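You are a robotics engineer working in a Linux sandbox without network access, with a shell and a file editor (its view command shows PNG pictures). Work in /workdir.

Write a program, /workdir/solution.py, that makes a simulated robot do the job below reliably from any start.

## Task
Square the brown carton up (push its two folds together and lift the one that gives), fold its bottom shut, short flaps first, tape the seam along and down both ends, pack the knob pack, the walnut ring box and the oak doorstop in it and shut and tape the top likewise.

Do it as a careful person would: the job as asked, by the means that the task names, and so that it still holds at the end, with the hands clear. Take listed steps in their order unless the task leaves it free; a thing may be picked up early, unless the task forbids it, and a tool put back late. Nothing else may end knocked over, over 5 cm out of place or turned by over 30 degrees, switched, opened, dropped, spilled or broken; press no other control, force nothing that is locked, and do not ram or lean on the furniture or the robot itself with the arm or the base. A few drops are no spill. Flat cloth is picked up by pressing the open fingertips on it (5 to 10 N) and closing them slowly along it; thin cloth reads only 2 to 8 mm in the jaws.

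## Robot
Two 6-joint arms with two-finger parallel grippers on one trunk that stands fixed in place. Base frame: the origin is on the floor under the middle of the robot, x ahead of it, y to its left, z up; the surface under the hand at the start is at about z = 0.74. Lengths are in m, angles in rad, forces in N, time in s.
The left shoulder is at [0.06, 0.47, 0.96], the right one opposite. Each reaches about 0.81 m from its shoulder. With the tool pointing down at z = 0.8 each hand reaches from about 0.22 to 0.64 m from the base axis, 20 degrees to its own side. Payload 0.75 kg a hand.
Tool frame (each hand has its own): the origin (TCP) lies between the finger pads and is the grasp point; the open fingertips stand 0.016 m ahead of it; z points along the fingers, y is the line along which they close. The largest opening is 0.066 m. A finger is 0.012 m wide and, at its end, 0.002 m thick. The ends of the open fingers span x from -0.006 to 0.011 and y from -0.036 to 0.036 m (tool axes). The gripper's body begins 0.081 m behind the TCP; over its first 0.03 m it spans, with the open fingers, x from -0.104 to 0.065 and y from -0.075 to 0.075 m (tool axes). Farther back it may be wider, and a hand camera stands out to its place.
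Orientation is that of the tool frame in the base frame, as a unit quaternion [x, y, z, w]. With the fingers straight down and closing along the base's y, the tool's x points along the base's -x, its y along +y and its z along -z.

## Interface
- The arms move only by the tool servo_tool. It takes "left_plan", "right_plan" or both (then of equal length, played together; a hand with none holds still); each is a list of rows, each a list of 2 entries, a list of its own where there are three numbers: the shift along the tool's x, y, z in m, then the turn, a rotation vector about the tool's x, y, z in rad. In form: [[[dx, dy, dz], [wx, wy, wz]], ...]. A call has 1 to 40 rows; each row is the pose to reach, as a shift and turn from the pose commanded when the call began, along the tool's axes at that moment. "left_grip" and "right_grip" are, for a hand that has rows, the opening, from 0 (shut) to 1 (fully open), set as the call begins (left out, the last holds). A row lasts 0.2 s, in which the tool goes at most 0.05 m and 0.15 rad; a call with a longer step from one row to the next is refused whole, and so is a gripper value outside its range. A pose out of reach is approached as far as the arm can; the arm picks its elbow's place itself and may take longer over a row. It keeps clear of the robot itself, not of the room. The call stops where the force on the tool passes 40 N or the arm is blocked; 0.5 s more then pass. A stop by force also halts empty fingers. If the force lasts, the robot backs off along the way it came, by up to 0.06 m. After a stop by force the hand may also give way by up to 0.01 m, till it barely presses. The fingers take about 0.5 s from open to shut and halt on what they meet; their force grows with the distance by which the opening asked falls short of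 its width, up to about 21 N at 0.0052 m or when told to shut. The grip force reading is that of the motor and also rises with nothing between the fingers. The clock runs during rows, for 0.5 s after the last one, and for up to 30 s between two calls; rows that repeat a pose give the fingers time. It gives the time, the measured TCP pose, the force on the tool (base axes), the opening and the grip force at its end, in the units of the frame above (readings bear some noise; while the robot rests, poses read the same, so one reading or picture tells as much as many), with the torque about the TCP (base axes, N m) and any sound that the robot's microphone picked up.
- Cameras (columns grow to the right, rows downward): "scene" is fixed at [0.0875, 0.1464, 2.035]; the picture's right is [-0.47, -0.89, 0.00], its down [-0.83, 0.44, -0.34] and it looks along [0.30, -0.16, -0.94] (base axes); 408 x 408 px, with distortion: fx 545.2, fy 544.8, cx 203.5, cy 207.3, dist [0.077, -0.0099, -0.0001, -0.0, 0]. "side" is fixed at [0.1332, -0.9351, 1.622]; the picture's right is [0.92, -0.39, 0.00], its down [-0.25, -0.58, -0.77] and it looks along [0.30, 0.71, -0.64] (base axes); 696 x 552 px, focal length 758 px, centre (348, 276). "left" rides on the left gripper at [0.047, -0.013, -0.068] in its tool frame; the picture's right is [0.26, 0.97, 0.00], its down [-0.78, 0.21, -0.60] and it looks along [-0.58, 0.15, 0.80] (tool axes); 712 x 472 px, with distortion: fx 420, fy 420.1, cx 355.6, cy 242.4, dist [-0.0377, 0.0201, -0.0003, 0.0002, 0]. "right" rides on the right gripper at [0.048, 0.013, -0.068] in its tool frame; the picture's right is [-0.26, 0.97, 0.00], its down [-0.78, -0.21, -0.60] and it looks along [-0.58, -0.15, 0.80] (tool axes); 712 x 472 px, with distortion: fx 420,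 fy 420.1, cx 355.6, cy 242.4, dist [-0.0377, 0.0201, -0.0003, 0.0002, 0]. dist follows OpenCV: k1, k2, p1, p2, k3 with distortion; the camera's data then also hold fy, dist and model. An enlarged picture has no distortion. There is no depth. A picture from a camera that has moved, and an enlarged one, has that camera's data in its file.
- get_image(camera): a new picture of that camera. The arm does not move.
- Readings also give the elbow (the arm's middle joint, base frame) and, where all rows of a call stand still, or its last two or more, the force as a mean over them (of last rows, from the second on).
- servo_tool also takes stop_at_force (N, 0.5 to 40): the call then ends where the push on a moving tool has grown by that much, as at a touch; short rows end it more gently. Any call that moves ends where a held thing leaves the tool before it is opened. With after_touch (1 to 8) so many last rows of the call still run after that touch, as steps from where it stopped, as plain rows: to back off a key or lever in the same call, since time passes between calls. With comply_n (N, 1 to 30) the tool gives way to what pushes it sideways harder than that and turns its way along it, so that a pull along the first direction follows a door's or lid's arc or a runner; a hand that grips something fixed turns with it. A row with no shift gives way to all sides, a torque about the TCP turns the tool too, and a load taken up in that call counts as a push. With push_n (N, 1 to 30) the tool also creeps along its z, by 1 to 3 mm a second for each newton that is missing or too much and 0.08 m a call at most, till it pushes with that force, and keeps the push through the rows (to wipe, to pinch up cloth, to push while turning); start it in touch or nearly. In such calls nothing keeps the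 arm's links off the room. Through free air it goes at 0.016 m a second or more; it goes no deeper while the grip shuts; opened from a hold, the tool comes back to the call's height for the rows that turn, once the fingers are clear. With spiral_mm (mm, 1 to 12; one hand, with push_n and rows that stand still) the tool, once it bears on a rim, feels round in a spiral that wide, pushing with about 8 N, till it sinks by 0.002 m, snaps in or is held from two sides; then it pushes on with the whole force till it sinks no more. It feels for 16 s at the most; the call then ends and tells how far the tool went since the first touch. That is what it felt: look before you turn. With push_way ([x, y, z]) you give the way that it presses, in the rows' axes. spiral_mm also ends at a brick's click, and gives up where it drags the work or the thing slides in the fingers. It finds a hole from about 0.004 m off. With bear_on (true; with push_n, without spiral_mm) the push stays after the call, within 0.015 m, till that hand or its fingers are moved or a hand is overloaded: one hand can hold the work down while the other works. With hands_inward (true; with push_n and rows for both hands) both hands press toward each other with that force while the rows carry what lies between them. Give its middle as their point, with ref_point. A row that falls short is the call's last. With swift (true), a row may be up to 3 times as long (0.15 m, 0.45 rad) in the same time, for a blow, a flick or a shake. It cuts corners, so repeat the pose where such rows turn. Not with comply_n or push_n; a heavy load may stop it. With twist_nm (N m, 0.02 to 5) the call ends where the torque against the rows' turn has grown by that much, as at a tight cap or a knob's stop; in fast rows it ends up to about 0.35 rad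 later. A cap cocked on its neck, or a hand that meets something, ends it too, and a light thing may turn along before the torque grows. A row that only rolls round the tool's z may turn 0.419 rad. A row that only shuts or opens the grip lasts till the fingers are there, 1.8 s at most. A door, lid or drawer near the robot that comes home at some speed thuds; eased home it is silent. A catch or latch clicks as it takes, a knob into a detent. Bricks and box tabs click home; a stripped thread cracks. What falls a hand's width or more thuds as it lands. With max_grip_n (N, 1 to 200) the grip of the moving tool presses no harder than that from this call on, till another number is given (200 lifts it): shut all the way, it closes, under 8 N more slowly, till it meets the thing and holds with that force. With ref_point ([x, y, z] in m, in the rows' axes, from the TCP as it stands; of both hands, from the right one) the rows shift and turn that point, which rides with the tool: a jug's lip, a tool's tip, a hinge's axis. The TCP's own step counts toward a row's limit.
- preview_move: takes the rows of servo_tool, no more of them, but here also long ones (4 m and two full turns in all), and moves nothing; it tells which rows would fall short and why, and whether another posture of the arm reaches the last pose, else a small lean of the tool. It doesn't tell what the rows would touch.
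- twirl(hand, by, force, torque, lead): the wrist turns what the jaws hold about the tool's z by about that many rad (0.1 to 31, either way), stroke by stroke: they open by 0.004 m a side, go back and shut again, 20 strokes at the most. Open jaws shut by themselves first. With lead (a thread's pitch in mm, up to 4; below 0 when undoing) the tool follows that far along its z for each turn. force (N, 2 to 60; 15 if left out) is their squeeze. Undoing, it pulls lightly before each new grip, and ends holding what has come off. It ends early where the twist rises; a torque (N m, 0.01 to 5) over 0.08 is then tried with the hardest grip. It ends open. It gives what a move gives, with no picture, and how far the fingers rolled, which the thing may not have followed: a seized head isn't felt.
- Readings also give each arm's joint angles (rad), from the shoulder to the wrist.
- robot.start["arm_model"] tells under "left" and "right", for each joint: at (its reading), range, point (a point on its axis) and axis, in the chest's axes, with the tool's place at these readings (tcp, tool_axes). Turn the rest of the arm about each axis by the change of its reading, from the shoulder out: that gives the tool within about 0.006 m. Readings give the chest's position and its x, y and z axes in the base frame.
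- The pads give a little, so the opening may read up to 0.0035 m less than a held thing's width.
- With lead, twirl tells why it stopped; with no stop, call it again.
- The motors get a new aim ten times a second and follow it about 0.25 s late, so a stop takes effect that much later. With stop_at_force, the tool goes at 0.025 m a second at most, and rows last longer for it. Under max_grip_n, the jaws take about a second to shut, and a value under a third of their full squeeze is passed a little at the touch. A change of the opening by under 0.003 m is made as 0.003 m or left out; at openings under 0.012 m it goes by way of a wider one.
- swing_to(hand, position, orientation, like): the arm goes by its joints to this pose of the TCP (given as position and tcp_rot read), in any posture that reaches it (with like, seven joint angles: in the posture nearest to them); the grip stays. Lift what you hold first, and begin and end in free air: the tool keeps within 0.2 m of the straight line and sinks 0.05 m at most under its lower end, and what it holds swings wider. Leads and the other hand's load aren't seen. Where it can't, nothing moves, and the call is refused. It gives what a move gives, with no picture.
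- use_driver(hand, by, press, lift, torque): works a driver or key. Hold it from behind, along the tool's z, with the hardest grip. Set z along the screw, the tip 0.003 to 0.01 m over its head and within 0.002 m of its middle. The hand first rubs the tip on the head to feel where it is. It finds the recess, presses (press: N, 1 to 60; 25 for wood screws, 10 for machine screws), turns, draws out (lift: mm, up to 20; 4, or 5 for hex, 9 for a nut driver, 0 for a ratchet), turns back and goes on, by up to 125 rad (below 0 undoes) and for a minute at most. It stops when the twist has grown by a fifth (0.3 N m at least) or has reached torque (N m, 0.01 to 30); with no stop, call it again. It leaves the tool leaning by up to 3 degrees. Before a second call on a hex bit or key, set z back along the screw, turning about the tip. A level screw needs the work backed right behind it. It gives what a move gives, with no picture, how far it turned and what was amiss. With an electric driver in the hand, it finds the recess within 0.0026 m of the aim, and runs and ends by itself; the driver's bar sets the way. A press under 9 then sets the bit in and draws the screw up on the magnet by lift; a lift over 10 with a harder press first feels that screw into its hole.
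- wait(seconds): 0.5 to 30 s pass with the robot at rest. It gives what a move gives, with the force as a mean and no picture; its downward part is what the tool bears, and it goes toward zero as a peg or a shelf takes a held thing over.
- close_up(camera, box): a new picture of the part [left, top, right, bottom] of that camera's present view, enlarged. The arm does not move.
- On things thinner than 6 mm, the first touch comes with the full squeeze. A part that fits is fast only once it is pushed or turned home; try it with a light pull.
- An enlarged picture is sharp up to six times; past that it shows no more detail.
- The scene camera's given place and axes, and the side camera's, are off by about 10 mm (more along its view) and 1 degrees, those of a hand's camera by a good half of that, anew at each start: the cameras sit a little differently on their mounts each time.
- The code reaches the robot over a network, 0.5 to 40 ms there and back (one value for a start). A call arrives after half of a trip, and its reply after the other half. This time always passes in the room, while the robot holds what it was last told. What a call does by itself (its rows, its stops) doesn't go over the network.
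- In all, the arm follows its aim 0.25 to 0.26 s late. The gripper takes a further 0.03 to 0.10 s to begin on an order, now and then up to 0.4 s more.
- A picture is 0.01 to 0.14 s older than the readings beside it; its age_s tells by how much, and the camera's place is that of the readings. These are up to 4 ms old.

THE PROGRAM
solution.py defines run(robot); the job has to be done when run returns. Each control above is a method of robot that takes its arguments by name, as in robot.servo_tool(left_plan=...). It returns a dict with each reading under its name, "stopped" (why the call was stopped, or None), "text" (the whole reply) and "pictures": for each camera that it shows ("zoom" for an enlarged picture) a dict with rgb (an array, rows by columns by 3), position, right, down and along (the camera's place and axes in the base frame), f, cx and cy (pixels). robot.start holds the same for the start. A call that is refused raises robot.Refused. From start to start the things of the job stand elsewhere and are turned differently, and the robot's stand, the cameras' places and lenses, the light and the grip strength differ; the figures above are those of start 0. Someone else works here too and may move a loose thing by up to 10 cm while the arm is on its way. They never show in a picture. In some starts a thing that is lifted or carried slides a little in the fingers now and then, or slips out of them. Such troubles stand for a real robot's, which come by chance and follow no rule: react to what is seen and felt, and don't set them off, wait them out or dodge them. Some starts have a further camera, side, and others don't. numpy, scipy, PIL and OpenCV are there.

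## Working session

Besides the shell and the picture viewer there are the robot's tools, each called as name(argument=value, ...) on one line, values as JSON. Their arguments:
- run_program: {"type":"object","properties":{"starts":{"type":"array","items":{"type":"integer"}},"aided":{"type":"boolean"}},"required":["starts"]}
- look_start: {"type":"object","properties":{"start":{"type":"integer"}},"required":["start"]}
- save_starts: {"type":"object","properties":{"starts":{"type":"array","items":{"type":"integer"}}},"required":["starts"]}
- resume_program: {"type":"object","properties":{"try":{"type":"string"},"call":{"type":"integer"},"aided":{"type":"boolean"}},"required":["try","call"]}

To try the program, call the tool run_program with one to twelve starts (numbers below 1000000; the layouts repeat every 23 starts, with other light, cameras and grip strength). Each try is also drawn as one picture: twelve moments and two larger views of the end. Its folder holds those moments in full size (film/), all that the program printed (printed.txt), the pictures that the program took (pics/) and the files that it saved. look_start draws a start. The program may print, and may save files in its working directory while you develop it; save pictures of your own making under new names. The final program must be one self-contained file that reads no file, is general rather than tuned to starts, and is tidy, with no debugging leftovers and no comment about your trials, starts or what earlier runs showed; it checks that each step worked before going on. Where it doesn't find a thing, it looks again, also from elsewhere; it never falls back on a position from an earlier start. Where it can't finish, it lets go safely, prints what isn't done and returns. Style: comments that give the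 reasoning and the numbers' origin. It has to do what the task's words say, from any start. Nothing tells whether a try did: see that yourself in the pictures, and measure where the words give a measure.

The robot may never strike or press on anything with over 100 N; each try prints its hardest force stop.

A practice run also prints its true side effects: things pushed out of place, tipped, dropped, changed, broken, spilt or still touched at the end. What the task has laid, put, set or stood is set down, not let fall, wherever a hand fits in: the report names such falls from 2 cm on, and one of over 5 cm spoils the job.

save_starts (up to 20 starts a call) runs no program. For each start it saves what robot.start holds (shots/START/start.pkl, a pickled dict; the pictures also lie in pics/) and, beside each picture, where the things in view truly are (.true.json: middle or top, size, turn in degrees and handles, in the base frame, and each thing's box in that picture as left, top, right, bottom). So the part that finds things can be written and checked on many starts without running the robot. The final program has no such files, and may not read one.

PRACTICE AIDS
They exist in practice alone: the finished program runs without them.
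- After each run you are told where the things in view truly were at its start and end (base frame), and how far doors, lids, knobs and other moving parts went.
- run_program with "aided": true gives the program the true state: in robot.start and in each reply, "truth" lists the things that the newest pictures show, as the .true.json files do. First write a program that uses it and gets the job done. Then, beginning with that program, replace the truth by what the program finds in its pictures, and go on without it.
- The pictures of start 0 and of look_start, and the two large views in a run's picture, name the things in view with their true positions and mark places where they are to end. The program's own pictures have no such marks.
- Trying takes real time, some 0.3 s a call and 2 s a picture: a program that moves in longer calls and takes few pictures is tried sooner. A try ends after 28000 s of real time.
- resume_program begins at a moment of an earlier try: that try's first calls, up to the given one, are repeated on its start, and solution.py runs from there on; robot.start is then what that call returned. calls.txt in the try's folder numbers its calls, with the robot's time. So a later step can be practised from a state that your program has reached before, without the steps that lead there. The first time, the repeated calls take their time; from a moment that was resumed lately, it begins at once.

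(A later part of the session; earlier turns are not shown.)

View /workdir/dev/m.png

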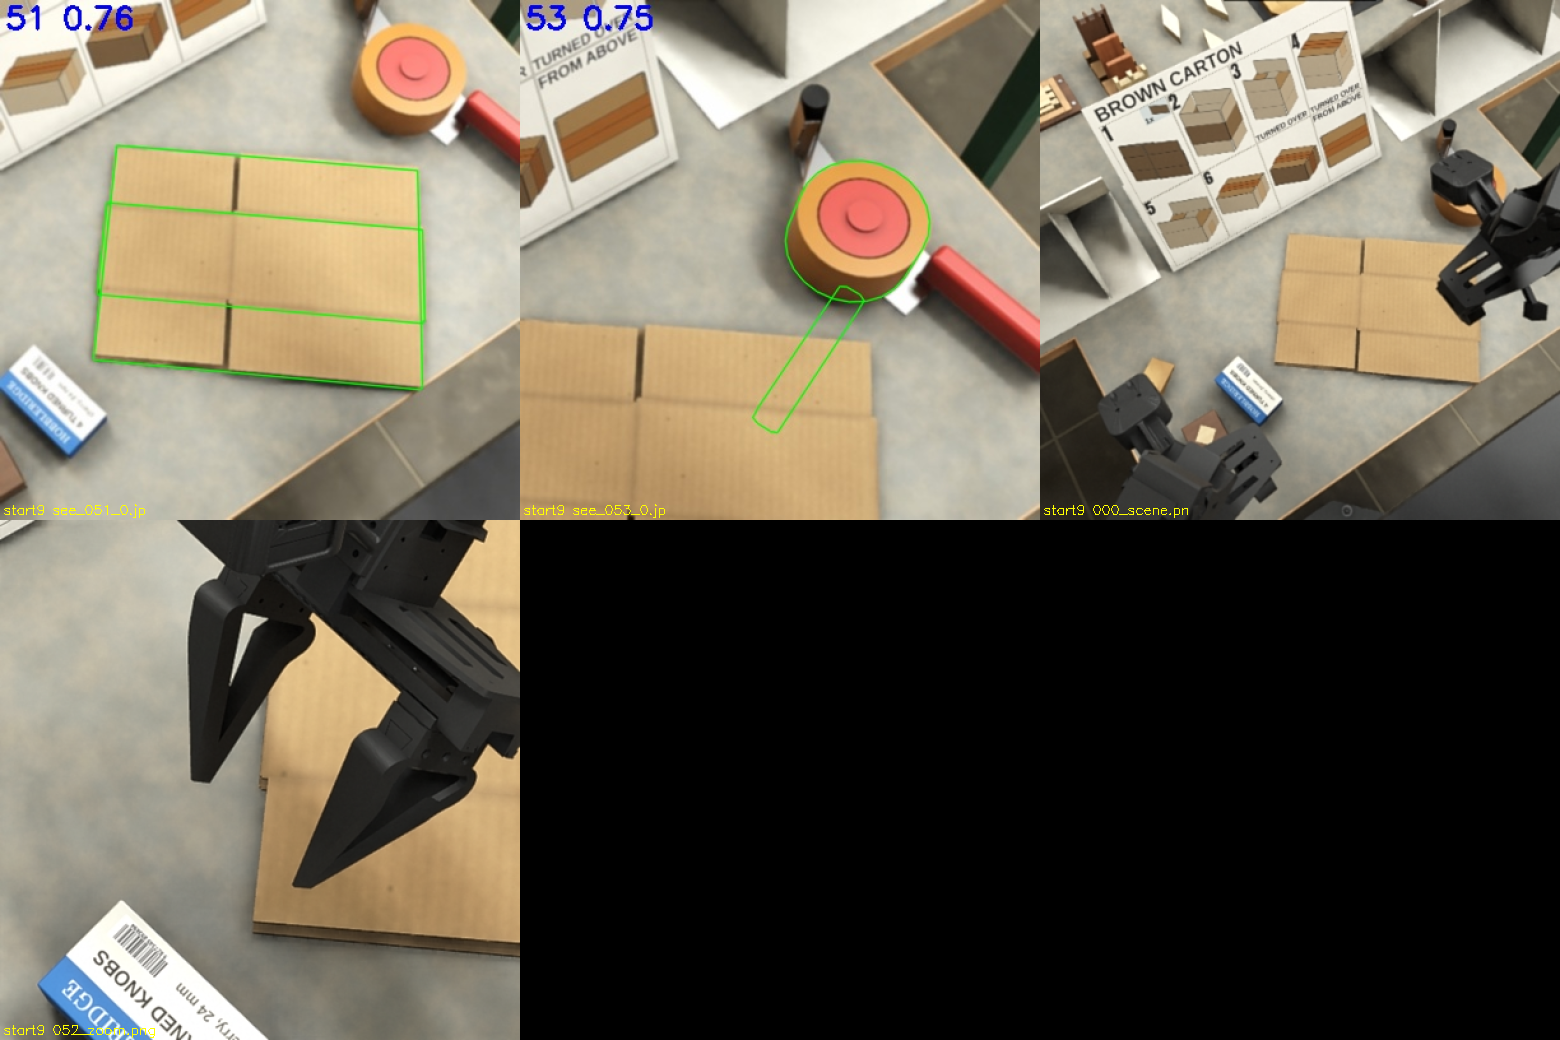

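```bash
cd /workdir; ls; ls dev; wc -l src/*.py; nproc
```

```text
__pycache__
dev
pics
runs
shots
solution.py
src
start0
base.py
build.sh
cam.py
dry.py
dry.txt
dry123.txt
e1.py
e10.py
e11.py
e12.py
e13.py
e14.py
e15.py
e16.py
e17.py
e18.py
e19.py
e2.py
e20.py
e21.py
e22.py
e23.py
e24.py
e25.py
e26.py
e27.py
e28.py
e29.py
e3.py
e30.py
e31.py
e32.py
e33.py
e34.py
e35.py
e36.py
e37.py
e38.py
e39.py
e4.py
e40.py
e41.py
e42.py
e43.py
e44.py
e45.py
e46.py
e5.py
e6.py
e7.py
e8.py
e9.py
ed.py
fake.py
fite.py
fitk.py
fitt.py
full.py
harness.py
kin.py
lastm.sh
lay.py
ld.py
lg.sh
lib.py
m.png
m1.png
mk.sh
mm.py
mont.py
p1.py
p2.py
p3.py
p4.py
p5.py
plan.py
pr.sh
rect.py
sees.py
sim.py
slide.py
t1.py
t2.py
t3.py
t4.py
t5.py
t6.py
t7.py
t8.py
t9.py
tab.py
tru.py
txt.py
x1.py
x2.py
x3.py
x4.py
y1.py
y2.py
y3.py
y4.py
y5.py
   436 src/a_core.py
   168 src/b_view.py
   137 src/c_cal.py
   131 src/d_things.py
   101 src/e_look.py
   217 src/f_items.py
   144 src/g_square.py
   168 src/h_flip.py
    98 src/i_flaps.py
   206 src/j_tape.py
    57 src/k_pack.py
    66 src/z_job.py
  1929 total
2
```

```bash
cd /workdir; cat src/a_core.py src/b_view.py src/c_cal.py
```

```text
"""Squares up a flat carton, shuts and tapes its bottom, packs three things, shuts and tapes its top.

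Lengths are in metres. Poses are 4 x 4 matrices; a hand's pose is that of the point between its
fingertips, with the tool's axes. Joint angles are in radians, all other angles in degrees.
"""
import itertools
from collections import namedtuple
from contextlib import suppress
from functools import partial

import cv2
import numpy as np
from scipy.optimize import least_squares
from scipy.spatial.transform import Rotation

TABLE = 0.74        # height of the table top; both hands feel for it, which ties all heights to it
TIP = 0.016         # the fingertips stand this far ahead of the TCP
FULL_OPEN = 0.066


class Failed(Exception):
    """A step did not have the effect that it should have."""


# ---------------------------------------------------------------------------------------- geometry

def shift(x=0.0, y=0.0, z=0.0):
    pose = np.eye(4)
    pose[:3, 3] = x, y, z
    return pose


def motion(offset, rotvec):
    pose = shift(*offset)
    pose[:3, :3] = cv2.Rodrigues(np.asarray(rotvec, float))[0]
    return pose


def turn_x(angle):
    return motion((0, 0, 0), (np.radians(angle), 0, 0))


def turn_y(angle):
    return motion((0, 0, 0), (0, np.radians(angle), 0))


def turn_z(angle):
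    return motion((0, 0, 0), (0, 0, np.radians(angle)))


def on_table(x, y, yaw=0.0):
    return shift(x, y, TABLE) @ turn_z(yaw)


def yaw_of(pose):
    return np.degrees(np.arctan2(pose[1, 0], pose[0, 0]))


def rotvec_of(pose):
    return Rotation.from_matrix(pose[:3, :3]).as_rotvec()


def place(pose, points):
    return np.asarray(points, float) @ pose[:3, :3].T + pose[:3, 3]


def blend(a, b, share):
    """The pose that lies the given share of the way from a to b."""
    pose = a @ motion((0, 0, 0), share * rotvec_of(inv(a) @ b))
    pose[:3, 3] = a[:3, 3] + share * (b[:3, 3] - a[:3, 3])
    return pose


def distance(a, b):
    """How far apart two poses are, as a length and as an angle in radians."""
    return norm(a[:3, 3] - b[:3, 3]), norm(rotvec_of(inv(a) @ b))


def wrap(angle, period=360.0):
    return (angle + period / 2) % period - period / 2


def sin(angle):
    return np.sin(np.radians(angle))


def cos(angle):
    return np.cos(np.radians(angle))


def block(xs, ys, zs):
    """The corners of a block; its bounds are given in millimetres."""
    return np.array(list(itertools.product(xs, ys, zs)), float) / 1000


inv, norm = np.linalg.inv, np.linalg.norm
DOWN = turn_y(180)  # fingers down and closing along y; the bulky side of the hand points to +x
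LEVEL = np.eye(3)[:2]


# -------------------------------------------------------------------------------------------- arms

# The hand as convex solids, measured in pictures of it: finger rail, camera, bulky side, wrist.
HAND_BODY = [block((-21, 21), (-80, 80), (-122, -95)), block((22, 65), (-26, 26), (-113, -88)),
             block((-125, -22), (-22, 22), (-160, -113)), block((-35, 35), (-35, 35), (-230, -120))]


def fingers(width):
    """The last 45 mm of both fingers, which taper to their tips, as measured in pictures."""
    one = np.vstack([block((-1.4, 8.5), (0.2, 1.3), (0,)), block((-18.3, 17.2), (5.1, 21.5), (-45,))])
    return [(one + (0, width / 2, 0)) * (1, side, 1) for side in (1, -1)]


def whole_fingers(width, start=0.0):
    """Both fingers, generously, from a distance behind their tips up to the rail."""
    one = np.vstack([block((-3 - 0.4 * start, 10 + 0.3 * start), (-1, 3 + 0.5 * start), (1 - start,)),
                     block((-30, 30), (-1, 38), (-70, -95))])
    return [(one + (0, width / 2, 0)) * (1, side, 1) for side in (1, -1)]


def hand_at(pose, width):
    return [place(pose, part) for part in HAND_BODY + whole_fingers(width)]


HAND_POINTS = np.vstack(hand_at(np.eye(4), FULL_OPEN))


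class Arm:
    """One arm's kinematics, with the errors of its readings: an offset for each joint and a shift."""

    # Link lengths, and the upper arm's built-in bend, as robot.start["arm_model"] has them.
    UPPER, FORE, HAND, BEND = 0.3059, 0.3000, 0.1997 + TIP, 0.1974
    REACH = 0.592   # of the wrist; a stretched arm cannot make up for its sag
    STIFFNESS = np.array([72, 225, 220, 95, 140, 30])   # N m per rad, from the joints' lag under known loads

    def __init__(self, name, start):
        self.name = name
        self.side = 1 if name == "left" else -1
        model = start["arm_model"][name]
        self.shoulder = np.add(model["point"][1], start["chest position"])
        self.limits = np.delete(model["range"], 2, axis=0) + (0.02, -0.02)  # joint 3 is a dummy
        self.errors = np.zeros(9)
        self.load = []      # what the hand holds, as solids in its own frame
        self.put_back = None    # the step that returns this to where it was taken from
        self.busy = False   # it holds the work, and must not be parked for a better view
        self.far = 0.615    # the leaflets' stands begin here at the nearest
        self.read(start)
        self.rebase()

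    def read(self, reply):
        self.joints = np.delete(reply[self.name + "_joint angles"], 2)
        turned = Rotation.from_quat(reply[self.name + "_tcp_rot"]).as_rotvec()
        self.reading = motion(reply[self.name + "_position"], turned) @ shift(z=TIP)
        self.width = reply[self.name + "_grip_width"]
        self.pressure = reply[self.name + "_wrist_force"][2] - 2    # on the way down, 2 N of it are the joints' friction

    def rebase(self):
        """Takes the measured pose for the commanded one, as the robot does after a stop."""
        self.command = self.reading
        self.aim_at(self.joints)

    def aim_at(self, posture):
        self.goal, self.posture = self.actual(posture), posture
        self.lead = np.zeros(3)     # how far the command has to lie beyond the goal for the hand to get there
        self.force = np.zeros(3)    # what the fingertips are to push with at the goal
        self.deeper = 0.0           # how much lower than reckoned they have to be sent for that

    def leaning(self, lean, roll):
        """The hand's attitude, leaning out to its own side. At a roll of 90 its bulky side is outward, at -90 inward."""
        return turn_x(-self.side * lean) @ turn_z(self.side * roll) @ DOWN

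    def nominal(self, joints):
        waist, upper, elbow, roll, pitch, spin = np.degrees(joints)
        base = shift(*self.shoulder) @ turn_z(-self.side * waist)
        wrist = (base @ turn_y(upper + np.degrees(self.BEND)) @ shift(z=self.UPPER)
                 @ turn_y(elbow - 90 - np.degrees(self.BEND)) @ shift(x=self.FORE))
        return (wrist @ turn_x(-self.side * roll) @ turn_y(pitch) @ turn_x(-self.side * spin)
                @ turn_y(90) @ shift(z=self.HAND))

    def actual(self, joints, errors=None):
        errors = self.errors if errors is None else errors
        return shift(*errors[6:]) @ self.nominal(joints + errors[:6])

    @property
    def pose(self):
        return self.actual(self.joints) @ inv(self.nominal(self.joints)) @ self.reading

    def jacobian(self, joints):
        return np.array([(self.nominal(joints + step) - self.nominal(joints))[:3, 3] for step in 1e-5 * np.eye(6)]) / 1e-5

    def give(self, joints, force):
        """How far the soft joints must be commanded past a posture for the fingertips to push with a force."""
        return self.jacobian(joints) @ force / self.STIFFNESS if force.any() else 0.0

    def hardness(self):
        """The force for each metre by which fingertips that cannot slide are sent deeper; it is 1 to 5 N a millimetre."""
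        jacobian = self.jacobian(self.joints)
        return inv(jacobian.T / self.STIFFNESS @ jacobian)[2, 2]

    def solids(self):
        """The whole arm as convex solids, a little too large, for telling what it hides."""
        pose, bulk = self.pose, block(*[(-48, 48)] * 3)
        waist, upper = np.degrees(self.joints[:2])
        elbow = place(shift(*self.shoulder) @ turn_z(-self.side * waist) @ turn_y(upper + np.degrees(self.BEND)),
                      (0, 0, self.UPPER))
        links = itertools.pairwise([self.shoulder, elbow, place(pose, (0, 0, -self.HAND))])
        return [np.vstack([bulk + a, bulk + b]) for a, b in links] + hand_at(pose, self.width)

    def wrist(self, pose):
        return pose[:3, 3] - self.HAND * pose[:3, 2] - self.errors[6:] - self.shoulder

    def solutions(self, pose):
        """Both postures (as they would be read) for a pose; one beyond reach gives the stretched arm."""
        wrist = self.wrist(pose)
        span = min(norm(wrist), self.UPPER + self.FORE - 0.004)
        azimuth, rise = np.arctan2(wrist[1], wrist[0]), np.arcsin(wrist[2] / norm(wrist))
        at_shoulder = np.arccos((self.UPPER ** 2 + span ** 2 - self.FORE ** 2) / (2 * self.UPPER * span))
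        at_wrist = np.arcsin(np.sin(at_shoulder) * self.UPPER / self.FORE)
        upper, droop = np.pi / 2 - rise - at_shoulder - self.BEND, at_wrist - rise
        rest = inv(turn_z(np.degrees(azimuth)) @ turn_y(np.degrees(droop))) @ pose @ turn_y(-90)
        found = []
        for flip in (1, -1):
            roll = np.arctan2(flip * rest[1, 0], -flip * rest[2, 0])
            spin = np.arctan2(flip * rest[0, 1], flip * rest[0, 2])
            joints = np.array([-self.side * azimuth, upper, droop + np.pi / 2 - upper, -self.side * roll,
                               flip * np.arccos(np.clip(rest[0, 0], -1, 1)), -self.side * spin])
            found.append(wrap(joints - self.errors[:6], 2 * np.pi))
        return found

    def follow(self, poses, posture, slack):
        """The postures that lead through neighbouring poses from the given one on."""
        path = []
        for pose in poses:
            turns = [wrap(joints - posture, 2 * np.pi) for joints in self.solutions(pose)]
            posture = np.clip(posture + min(turns, key=norm), *self.limits.T)
            short, askew = distance(self.actual(posture), pose)
            if short > slack or askew > 10 * slack:
                raise Failed(f"the {self.name} arm does not reach {np.round(pose[:3, 3], 3)}")
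            path.append(posture)
        return path

    def posture_for(self, poses):
        """The posture from which the arm gets through all poses farthest from its joints' ends, or None."""
        if max(norm(self.wrist(pose)) for pose in poses) > self.REACH:
            return None
        dense = [poses[0]] + interpolate({self: poses[0]}, {self: poses}, 0.03, 0.2)[self]
        best, best_room = None, -np.inf
        for first in self.solutions(poses[0]):
            try:
                path = np.array(self.follow(dense, first, slack=0.002))
            except Failed:
                continue
            room = min((path - self.limits[:, 0])[:, 3:].min(), (self.limits[:, 1] - path)[:, 3:].min())
            if room > best_room:
                best, best_room = path[0], room
        return best

    def parked(self, wrist):
        """The arm drawn in high and to its own side, out of the scene camera's view of the work."""
        return np.r_[-0.7, -0.65, 2.2, wrist]

    def route(self, end, obstacles):
        """Postures up to `end`, so close to each other that the robot follows the same joint path."""
        def through(*stops):
            return [joints for a, b in itertools.pairwise(stops)
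                    for joints in np.linspace(a, b, int(np.abs(b - a).max() / 0.12) + 2)[1:]]

        def raised(joints, height):
            pose = self.actual(joints)
            pose[2, 3] = height + max(self.actual(ends)[2, 3] for ends in (start, end))
            return np.clip(min(self.solutions(pose), key=lambda other: norm(other - joints)), *self.limits.T)

        def drawn_in(joints, share):
            return joints + share * (self.parked(joints[3:]) - joints)

        # The arm goes no farther out of its way than it must, and rather keeps a load over the table.
        start = self.posture
        floor = min(TABLE + 0.08, *(self.outline(joints)[:, 2].min() - 0.005 for joints in (start, end)))
        detours = ([(drawn_in, 0)] + [(raised, height) for height in (0.01, 0.04, 0.1, 0.2) if self.load]
                   + [(drawn_in, share) for share in (0.3, 0.6, 1)])
        for detour, amount in detours:
            path = through(start, detour(start, amount), detour(end, amount), end)
            if self.stays_clear(path, floor, obstacles):
                break
        return path

    def outline(self, joints):
        return place(self.actual(joints), np.vstack([HAND_POINTS, *self.load]))

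    def stays_clear(self, postures, floor, obstacles=()):
        """Whether hand and load stay above a floor, the robot's stand and upright cylinders, and short of the leaflets.

        Those that face the robot lean back; those that face away overhang to 35 mm behind their foot.
        """
        x, y, z = np.vstack([self.outline(joints) for joints in postures]).T
        return (np.all(z > np.where(x < 0.23, 0.85, floor))
                and np.all((x < self.far + np.minimum(0.005 + 0.45 * (z - TABLE), 0.03)) | (z > 1.03))
                and all(np.all((z > top) | (np.hypot(x - cx, y - cy) > radius)) for cx, cy, radius, top in obstacles))


def interpolate(starts, paths, step, turn):
    """Fills in poses, the same number for each arm, so that none is more than a step from the last."""
    dense = {arm: [starts[arm]] for arm in paths}
    for i in range(max(map(len, paths.values()))):
        legs = {arm: (dense[arm][-1], path[min(i, len(path) - 1)]) for arm, path in paths.items()}
        count = max(np.max(np.divide(distance(*leg), (step, turn))) for leg in legs.values())
        count = max(1, int(np.ceil(count - 1e-6)))
        for arm, leg in legs.items():
            dense[arm] += [blend(*leg, (j + 1) / count) for j in range(count)]
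    return {arm: poses[1:] for arm, poses in dense.items()}


def together(steps):
    """Turns a list of poses for several hands into a path for each hand."""
    return {arm: [poses[arm] for poses in steps] for arm in steps[0]}


class Mover:
    """Moves the hands to true poses, in spite of the readings' errors and the soft joints."""

    def __init__(self, robot):
        self.robot = robot
        self.left, self.right = self.arms = Arm("left", robot.start), Arm("right", robot.start)

    def play(self, postures, grip=None, hold=1, **options):
        """Sends the arms through postures, as rows of tool poses."""
        paths = {arm: [arm.nominal(joints) @ shift(z=-TIP) for joints in path] for arm, path in postures.items()}
        rows = interpolate({arm: arm.command @ shift(z=-TIP) for arm in paths}, paths, 0.048, 0.145)
        rows = {arm: poses + poses[-1:] * hold for arm, poses in rows.items()}
        if grip is not None:
            options.update({arm.name + "_grip": grip[arm] if isinstance(grip, dict) else grip for arm in rows})
        for first in range(0, max(map(len, rows.values())), 40):
            for arm, poses in rows.items():
< truncated lines 334-469 >
...t
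        self.light, self.warm, self.red = (tones - np.float32([ground[0], *self.tint])).transpose(2, 0, 1)

    def project(self, points, pose=None):
        local = place(inv(self.pose if pose is None else pose), points)
        flat = local[..., :2] / np.maximum(local[..., 2:], 0.01)
        r2 = np.minimum((flat ** 2).sum(-1, keepdims=True), 2.0)
        return self.centre + self.focal * flat * (1 + self.radial[0] * r2 + self.radial[1] * r2 ** 2)

    def shows(self, pixels, margin=3):
        return np.all((pixels >= margin) & (pixels < self.size - margin), axis=-1)

    def pixel_size(self, point):
        return place(inv(self.pose), point)[..., 2] / self.focal[0]

    def onto(self, points, height):
        """Where the lines of sight through points meet a level plane."""
        rays = points - self.pose[:3, 3]
        return self.pose[:3, 3] + rays * ((height - self.pose[2, 3]) / rays[..., 2:])

    def mask(self, solids):
        """Which pixels lie within the outline of any of the convex solids."""
        mask = np.zeros(self.rgb.shape[:2], np.uint8)
        for solid in solids:
            cv2.fillConvexPoly(mask, cv2.convexHull(np.int32(self.project(solid) * 16)), 1, shift=4)
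        return mask

    def covers(self, solids, pixels):
        return sample(self.mask(solids), pixels[None])[0] > 0


def sample(image, pixels, outside=0.0):
    return cv2.remap(image, pixels.astype(np.float32), None, cv2.INTER_LINEAR, borderValue=outside)


class Edges:
    """Points on the outline of convex solids, each matched to the place nearby where a field drops.

    A field is a picture that is about 1 on the thing looked for and about 0 on the table.
    """

    def __init__(self, view, field, solids, reach, hidden=()):
        corners = np.vstack(solids)
        pixels = view.project(corners)
        scale = view.pixel_size(corners.mean(0))
        shares, normals, start = [], [], 0
        for solid in solids:
            hull = start + cv2.convexHull(pixels[start:start + len(solid)].astype(np.float32),
                                          returnPoints=False).ravel()
            for a, b in zip(hull, np.roll(hull, -1)):
                along = pixels[b] - pixels[a]
                count = min(int(norm(along) * scale / 0.003 + 0.7), 200)
                for t in (np.arange(count) + 0.5) / max(count, 1):
                    shares.append(np.bincount([a, b], [1 - t, t], len(corners)))
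                    normals.append(np.array([along[1], -along[0]]) / norm(along))
            start += len(solid)
        shares, normals = np.array(shares), np.array(normals)
        points = view.project(shares @ corners)
        beside = points + normals * max(0.002 / scale, 3)
        outline = ~view.covers(solids, beside)
        free = outline & view.shows(points, 6) & ~view.covers([*view.hidden, *hidden], beside)
        self.expected, self.in_sight = int(free.sum()), free.sum() / max(outline.sum(), 1)

        # The drop across 3 pixels to either side, at each offset along the outward normal.
        offsets = np.arange(-int(reach / scale) - 5, int(reach / scale) + 6)
        lines = points[:, None] + offsets[:, None] * normals[:, None]
        aside = normals[:, None, ::-1] * (1.5, -1.5)
        profile = sum(sample(field, lines + k * aside, np.nan) for k in (-1, 0, 1)) / 3
        drop = np.nan_to_num(cv2.filter2D(profile, -1, np.array([[1, 2, 2, 0, -2, -2, -1]]) / 5))
        weight = 1 - 0.5 * (offsets / offsets[-1]) ** 2
        best = 4 + np.argmax((drop * weight)[:, 4:-4], axis=1)
        before, peak, after = (drop[np.arange(len(best)), best + k] for k in (-1, 0, 1))
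        keep = free & (peak > 0.2) & (peak >= np.maximum(before, after))
        offset = offsets[best] + 0.5 * (after - before) / np.maximum(2 * peak - before - after, 1e-6)
        self.view, self.scale = view, scale
        self.shares, self.normals = shares[keep], normals[keep]
        self.found = (points + offset[:, None] * normals)[keep]

    def gaps(self, solids, camera=None):
        """How far the solids' outline lies from the edges found, in millimetres."""
        pixels = self.view.project(self.shares @ np.vstack(solids), camera)
        return ((pixels - self.found) * self.normals).sum(1) * self.scale * 1000

    def support(self, solids, within=2.0):
        """The share of the outline that the picture bears out."""
        return (np.abs(self.gaps(solids)) < within).sum() / max(self.expected, 1)


def robust(gaps, scale=1.0):
    """Residuals whose squares level off, so that stray edges have little say."""
    return np.sign(gaps) * scale * np.sqrt(np.log1p((gaps / scale) ** 2))


def fit(views, field, shape, guess, spread, reaches=(0.012, 0.006, 0.003)):
    """Adjusts the numbers that `shape` takes until its outline lies on the pictures' edges.

    Returns them with the share of the visible outline that agrees and the share that is visible.
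    """
    def residuals(steps, scale):
        solids = shape(guess + steps * spread)
        return np.concatenate([steps] + [robust(e.gaps(solids), scale) / scale for e in edges])

    steps = np.zeros(len(guess))
    for reach in reaches:
        edges = [Edges(view, field(view), shape(guess + steps * spread), reach) for view in views]
        steps = least_squares(residuals, steps, args=(300 * reach,), max_nfev=15).x
    found = guess + steps * spread
    support = np.average([e.support(shape(found)) for e in edges], weights=[e.expected + 1 for e in edges])
    return found, support, max(e.in_sight for e in edges)


def search(view, field, solids, centre, extent, yaws, grid=0.003):
    """The best coarse match of solids, given about the origin, within an extent of a centre: (score, x, y, yaw).

    The field should be high within the solids and low in a band around them. The picture is laid out
    on a level plane for this, so that the shape looks much the same everywhere.
    """
    corners = np.vstack(solids)
    height = centre[2] + corners[:, 2].mean()
    half = int((1.15 * norm(view.onto(corners + centre, height)[:, :2] - centre[:2], axis=1).max() + 0.015) / grid)
    play = np.int32(np.divide(extent, grid))
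    xs, ys = np.meshgrid(*(centre[i] + np.arange(-half - play[i], half + play[i] + 1) * grid for i in (0, 1)))
    field = np.where(view.mask(view.hidden), 0.3, np.clip(field, 0, 1)).astype(np.float32)
    flat = sample(field, view.project(np.dstack([xs, ys, np.full_like(xs, height)])), 0.3)
    band = cv2.getStructuringElement(cv2.MORPH_ELLIPSE, (2 * int(0.008 / grid) + 1,) * 2)
    best = (-np.inf,)
    for yaw in yaws:
        mask = np.zeros((2 * half + 1,) * 2, np.float32)
        for solid in solids:
            shadow = view.onto(place(shift(*centre) @ turn_z(yaw), solid), height)[:, :2] - centre[:2]
            cv2.fillConvexPoly(mask, cv2.convexHull(np.int32((shadow / grid + half) * 16)), 1, shift=4)
        around = cv2.dilate(mask, band) - mask
        scores = cv2.matchTemplate(flat, mask / mask.sum() - around / around.sum(), cv2.TM_CCORR)
        _, top, _, spot = cv2.minMaxLoc(scores)
        best = max(best, (top, *(centre[:2] + (spot - play) * grid), yaw))
    return best


# ------------------------------------------------------------------------------------- calibration

def darkness(view):
    """The field of the black fingers: the brightest colour channel, on a log scale, from the picture's median."""
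    bright = np.log(view.rgb.max(2) + 15)
    return 1.4 * (np.median(bright) - bright)


class Rig(Mover):
    """The arms and the cameras, measured against each other and against the table."""

    # The errors to be expected, after the robot's description: joint offsets and shift; a camera's pose.
    ARM_SPREAD = np.r_[np.radians([0.5, 0.5, 0.5, 2.5, 2.5, 2.5]), [0.006] * 3]
    CAMERA_SPREAD = np.r_[[0.010] * 3, [np.radians(1.0)] * 3]

    def __init__(self, robot):
        super().__init__(robot)
        self.scene_fix, self.tints = np.eye(4), {}
        self.scene = View(robot.start["pictures"]["scene"], self.scene_fix)
        self.mounts = {arm: np.eye(4) for arm in self.arms}
        self.sightings, self.touches, self.unknowns = [], [], np.zeros(24)

    def view(self, camera, picture, fix):
        view = View(picture, fix, self.tints.get(camera), self.left.solids() + self.right.solids())
        self.tints[camera] = view.tint
        return view

    def overview(self):
        return self.view("scene", self.robot.get_image(camera="scene")["pictures"]["scene"], self.scene_fix)

    def zoom(self, point, size):
        """An enlarged scene picture of a square of the given size about a point."""
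        half = min(size / 2 / self.scene.pixel_size(point), self.scene.size.min() / 2)
        u, v = np.clip(self.scene.project(point), half, self.scene.size - half)
        box = [int(round(edge)) for edge in (u - half, v - half, u + half, v + half)]
        return self.view("scene", self.robot.close_up(camera="scene", box=box)["pictures"]["zoom"], self.scene_fix)

    def hand_view(self, arm):
        picture = self.robot.get_image(camera=arm.name)["pictures"][arm.name]
        view = self.view(arm.name, picture, arm.pose @ self.mounts[arm] @ inv(arm.reading))
        view.hidden += [place(arm.pose, np.vstack([tip, tip[:4] + 1.3 * (tip[4:] - tip[:4])]))
                        for tip in fingers(arm.width)]
        return view

    def calibrate(self):
        """Shows each hand to the scene camera in ten postures and to its own camera, and solves for all errors."""
        self.swing({arm: arm.parked(arm.posture[3:]) for arm in self.arms}, grip=1.0)
        backdrop = self.overview()
        for arm in self.arms:
            self.approach({arm: [shift(0.31, arm.side * 0.1 - 0.1, 0.86) @ DOWN]}, hold=2)
            self.measure_mount(arm)
            for posture in self.showing_postures(arm, backdrop):
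                self.swing({arm: posture}, hold=2)
                view = self.zoom(place(arm.pose, (0, 0, -0.02)), 0.2)
                self.sightings.append((arm, arm.joints, inv(arm.nominal(arm.joints)) @ arm.reading, view))
            self.park(arm)
        if self.solve(coarse=True) < 0.5:
            raise Failed("the fingertips are not seen where the arms put them")

    def measure_mount(self, arm):
        """The fingers seem displaced in the hand's own picture by just what its camera is off."""
        def displaced(x):
            return shift(*eye) @ motion(x[:3], x[3:]) @ shift(*-eye)

        view = self.hand_view(arm)
        eye = place(inv(arm.pose), view.pose[:3, 3])
        view.hidden = [place(arm.pose, root) for root in whole_fingers(FULL_OPEN, 30)]
        tips = [np.vstack([tip[:4], tip[:4] + 0.9 * (tip[4:] - tip[:4])]) for tip in fingers(FULL_OPEN)]
        found, support, _ = fit([view], darkness, lambda x: [place(arm.pose @ displaced(x), tip) for tip in tips],
                                np.zeros(6), 0.6 * self.CAMERA_SPREAD, (0.015, 0.008, 0.004, 0.002))
        if support > 0.6:
            self.mounts[arm] = inv(displaced(found))

    @staticmethod
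    def showing_postures(arm, backdrop):
        """Widely spread postures, with the wrist bent either way, that show the fingertips against a light ground."""
        light = cv2.erode(backdrop.light, np.ones((9, 9)))
        spread = np.random.default_rng(0)
        last = arm.posture
        for branch, leans in [(0, (10, 40)), (0, (40, 70))] * 3 + [(1, (65, 95)), (1, (30, 80))] * 2:
            for _ in range(1500):
                x, y, z = spread.uniform((0.28, -0.18, 0.82), (0.52, 0.22, 0.96))
                azimuth, lean, roll = spread.uniform((-50, leans[0], -180), (90, leans[1], 180))
                pose = (shift(x, arm.side * y - 0.04, z) @ turn_z(arm.side * azimuth) @ turn_x(-arm.side * lean)
                        @ DOWN @ turn_z(roll))
                tips = backdrop.project(place(pose, np.vstack(fingers(FULL_OPEN))))
                if not backdrop.shows(tips, 20).all() or sample(light, tips[None]).min() < -0.5:
                    continue
                posture = arm.solutions(pose)[branch]
                if (np.all((posture > arm.limits[:, 0] + 0.2) & (posture < arm.limits[:, 1] - 0.2))
                        and distance(arm.actual(posture), pose)[0] < 0.001 and abs(posture[4]) > 0.4
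                        and norm((posture - last)[3:]) > 0.9 and arm.stays_clear([posture], TABLE + 0.08)
                        and not backdrop.covers([place(pose, part) for part in HAND_BODY], tips).any()):
                    last = posture
                    yield posture
                    break

    def solve(self, coarse=False):
        """Fits arms and scene camera to the sightings and touches. Returns the share of edges that agree."""
        def unpack(x):
            eye = self.scene.reported[:3, 3]
            errors = {arm: x[6 + 9 * i:15 + 9 * i] * self.ARM_SPREAD for i, arm in enumerate(self.arms)}
            step = x[:6] * self.CAMERA_SPREAD
            return shift(*eye) @ motion(step[:3], step[3:]) @ shift(*-eye), errors

        def poses(records, errors):
            return [arm.actual(joints, errors[arm]) @ trim for arm, joints, trim, *_ in records]

        def residuals(x, scale):
            fix, errors = unpack(x)
            seen = [robust(e.gaps([place(pose, tips)], fix @ e.view.reported), scale) / scale
                    for e, pose in zip(edges, poses(self.sightings, errors))]
            felt = [(place(pose, np.vstack(fingers(0)))[:, 2].min() - TABLE) / 0.0003
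                    for pose in poses(self.touches, errors)]
            return np.concatenate([*seen, felt, x])

        tips = np.vstack(fingers(FULL_OPEN))
        for scale in [4.0] * coarse + [1.5, 0.8]:
            fix, errors = unpack(self.unknowns)
            edges = []
            for (*_, view), pose in zip(self.sightings, poses(self.sightings, errors)):
                view.pose, view.hidden = fix @ view.reported, []
                if scale > 2:   # at first the fingers may be centimetres from where they are expected
                    about = [place(pose, tip) - pose[:3, 3] for tip in fingers(FULL_OPEN)]
                    match = search(view, darkness(view), about, pose[:3, 3], (0.05, 0.05), [0], grid=0.002)
                    pose = shift(*(match[1:3] - pose[:2, 3])) @ pose
                edges.append(Edges(view, darkness(view), [place(pose, tip) for tip in fingers(FULL_OPEN)], 0.005,
                                   [place(pose, part) for part in HAND_BODY + whole_fingers(FULL_OPEN, 42)]))
            self.unknowns = least_squares(residuals, self.unknowns, args=(scale,), max_nfev=25).x
        self.scene_fix, errors = unpack(self.unknowns)
        self.scene.pose = self.scene_fix @ self.scene.reported
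        for arm in self.arms:
            arm.errors = errors[arm]
            arm.goal = shift(*-arm.lead) @ arm.actual(arm.posture)
        return np.mean([e.support([place(pose, tips)], 1.0) for e, pose in zip(edges, poses(self.sightings, errors))])
```

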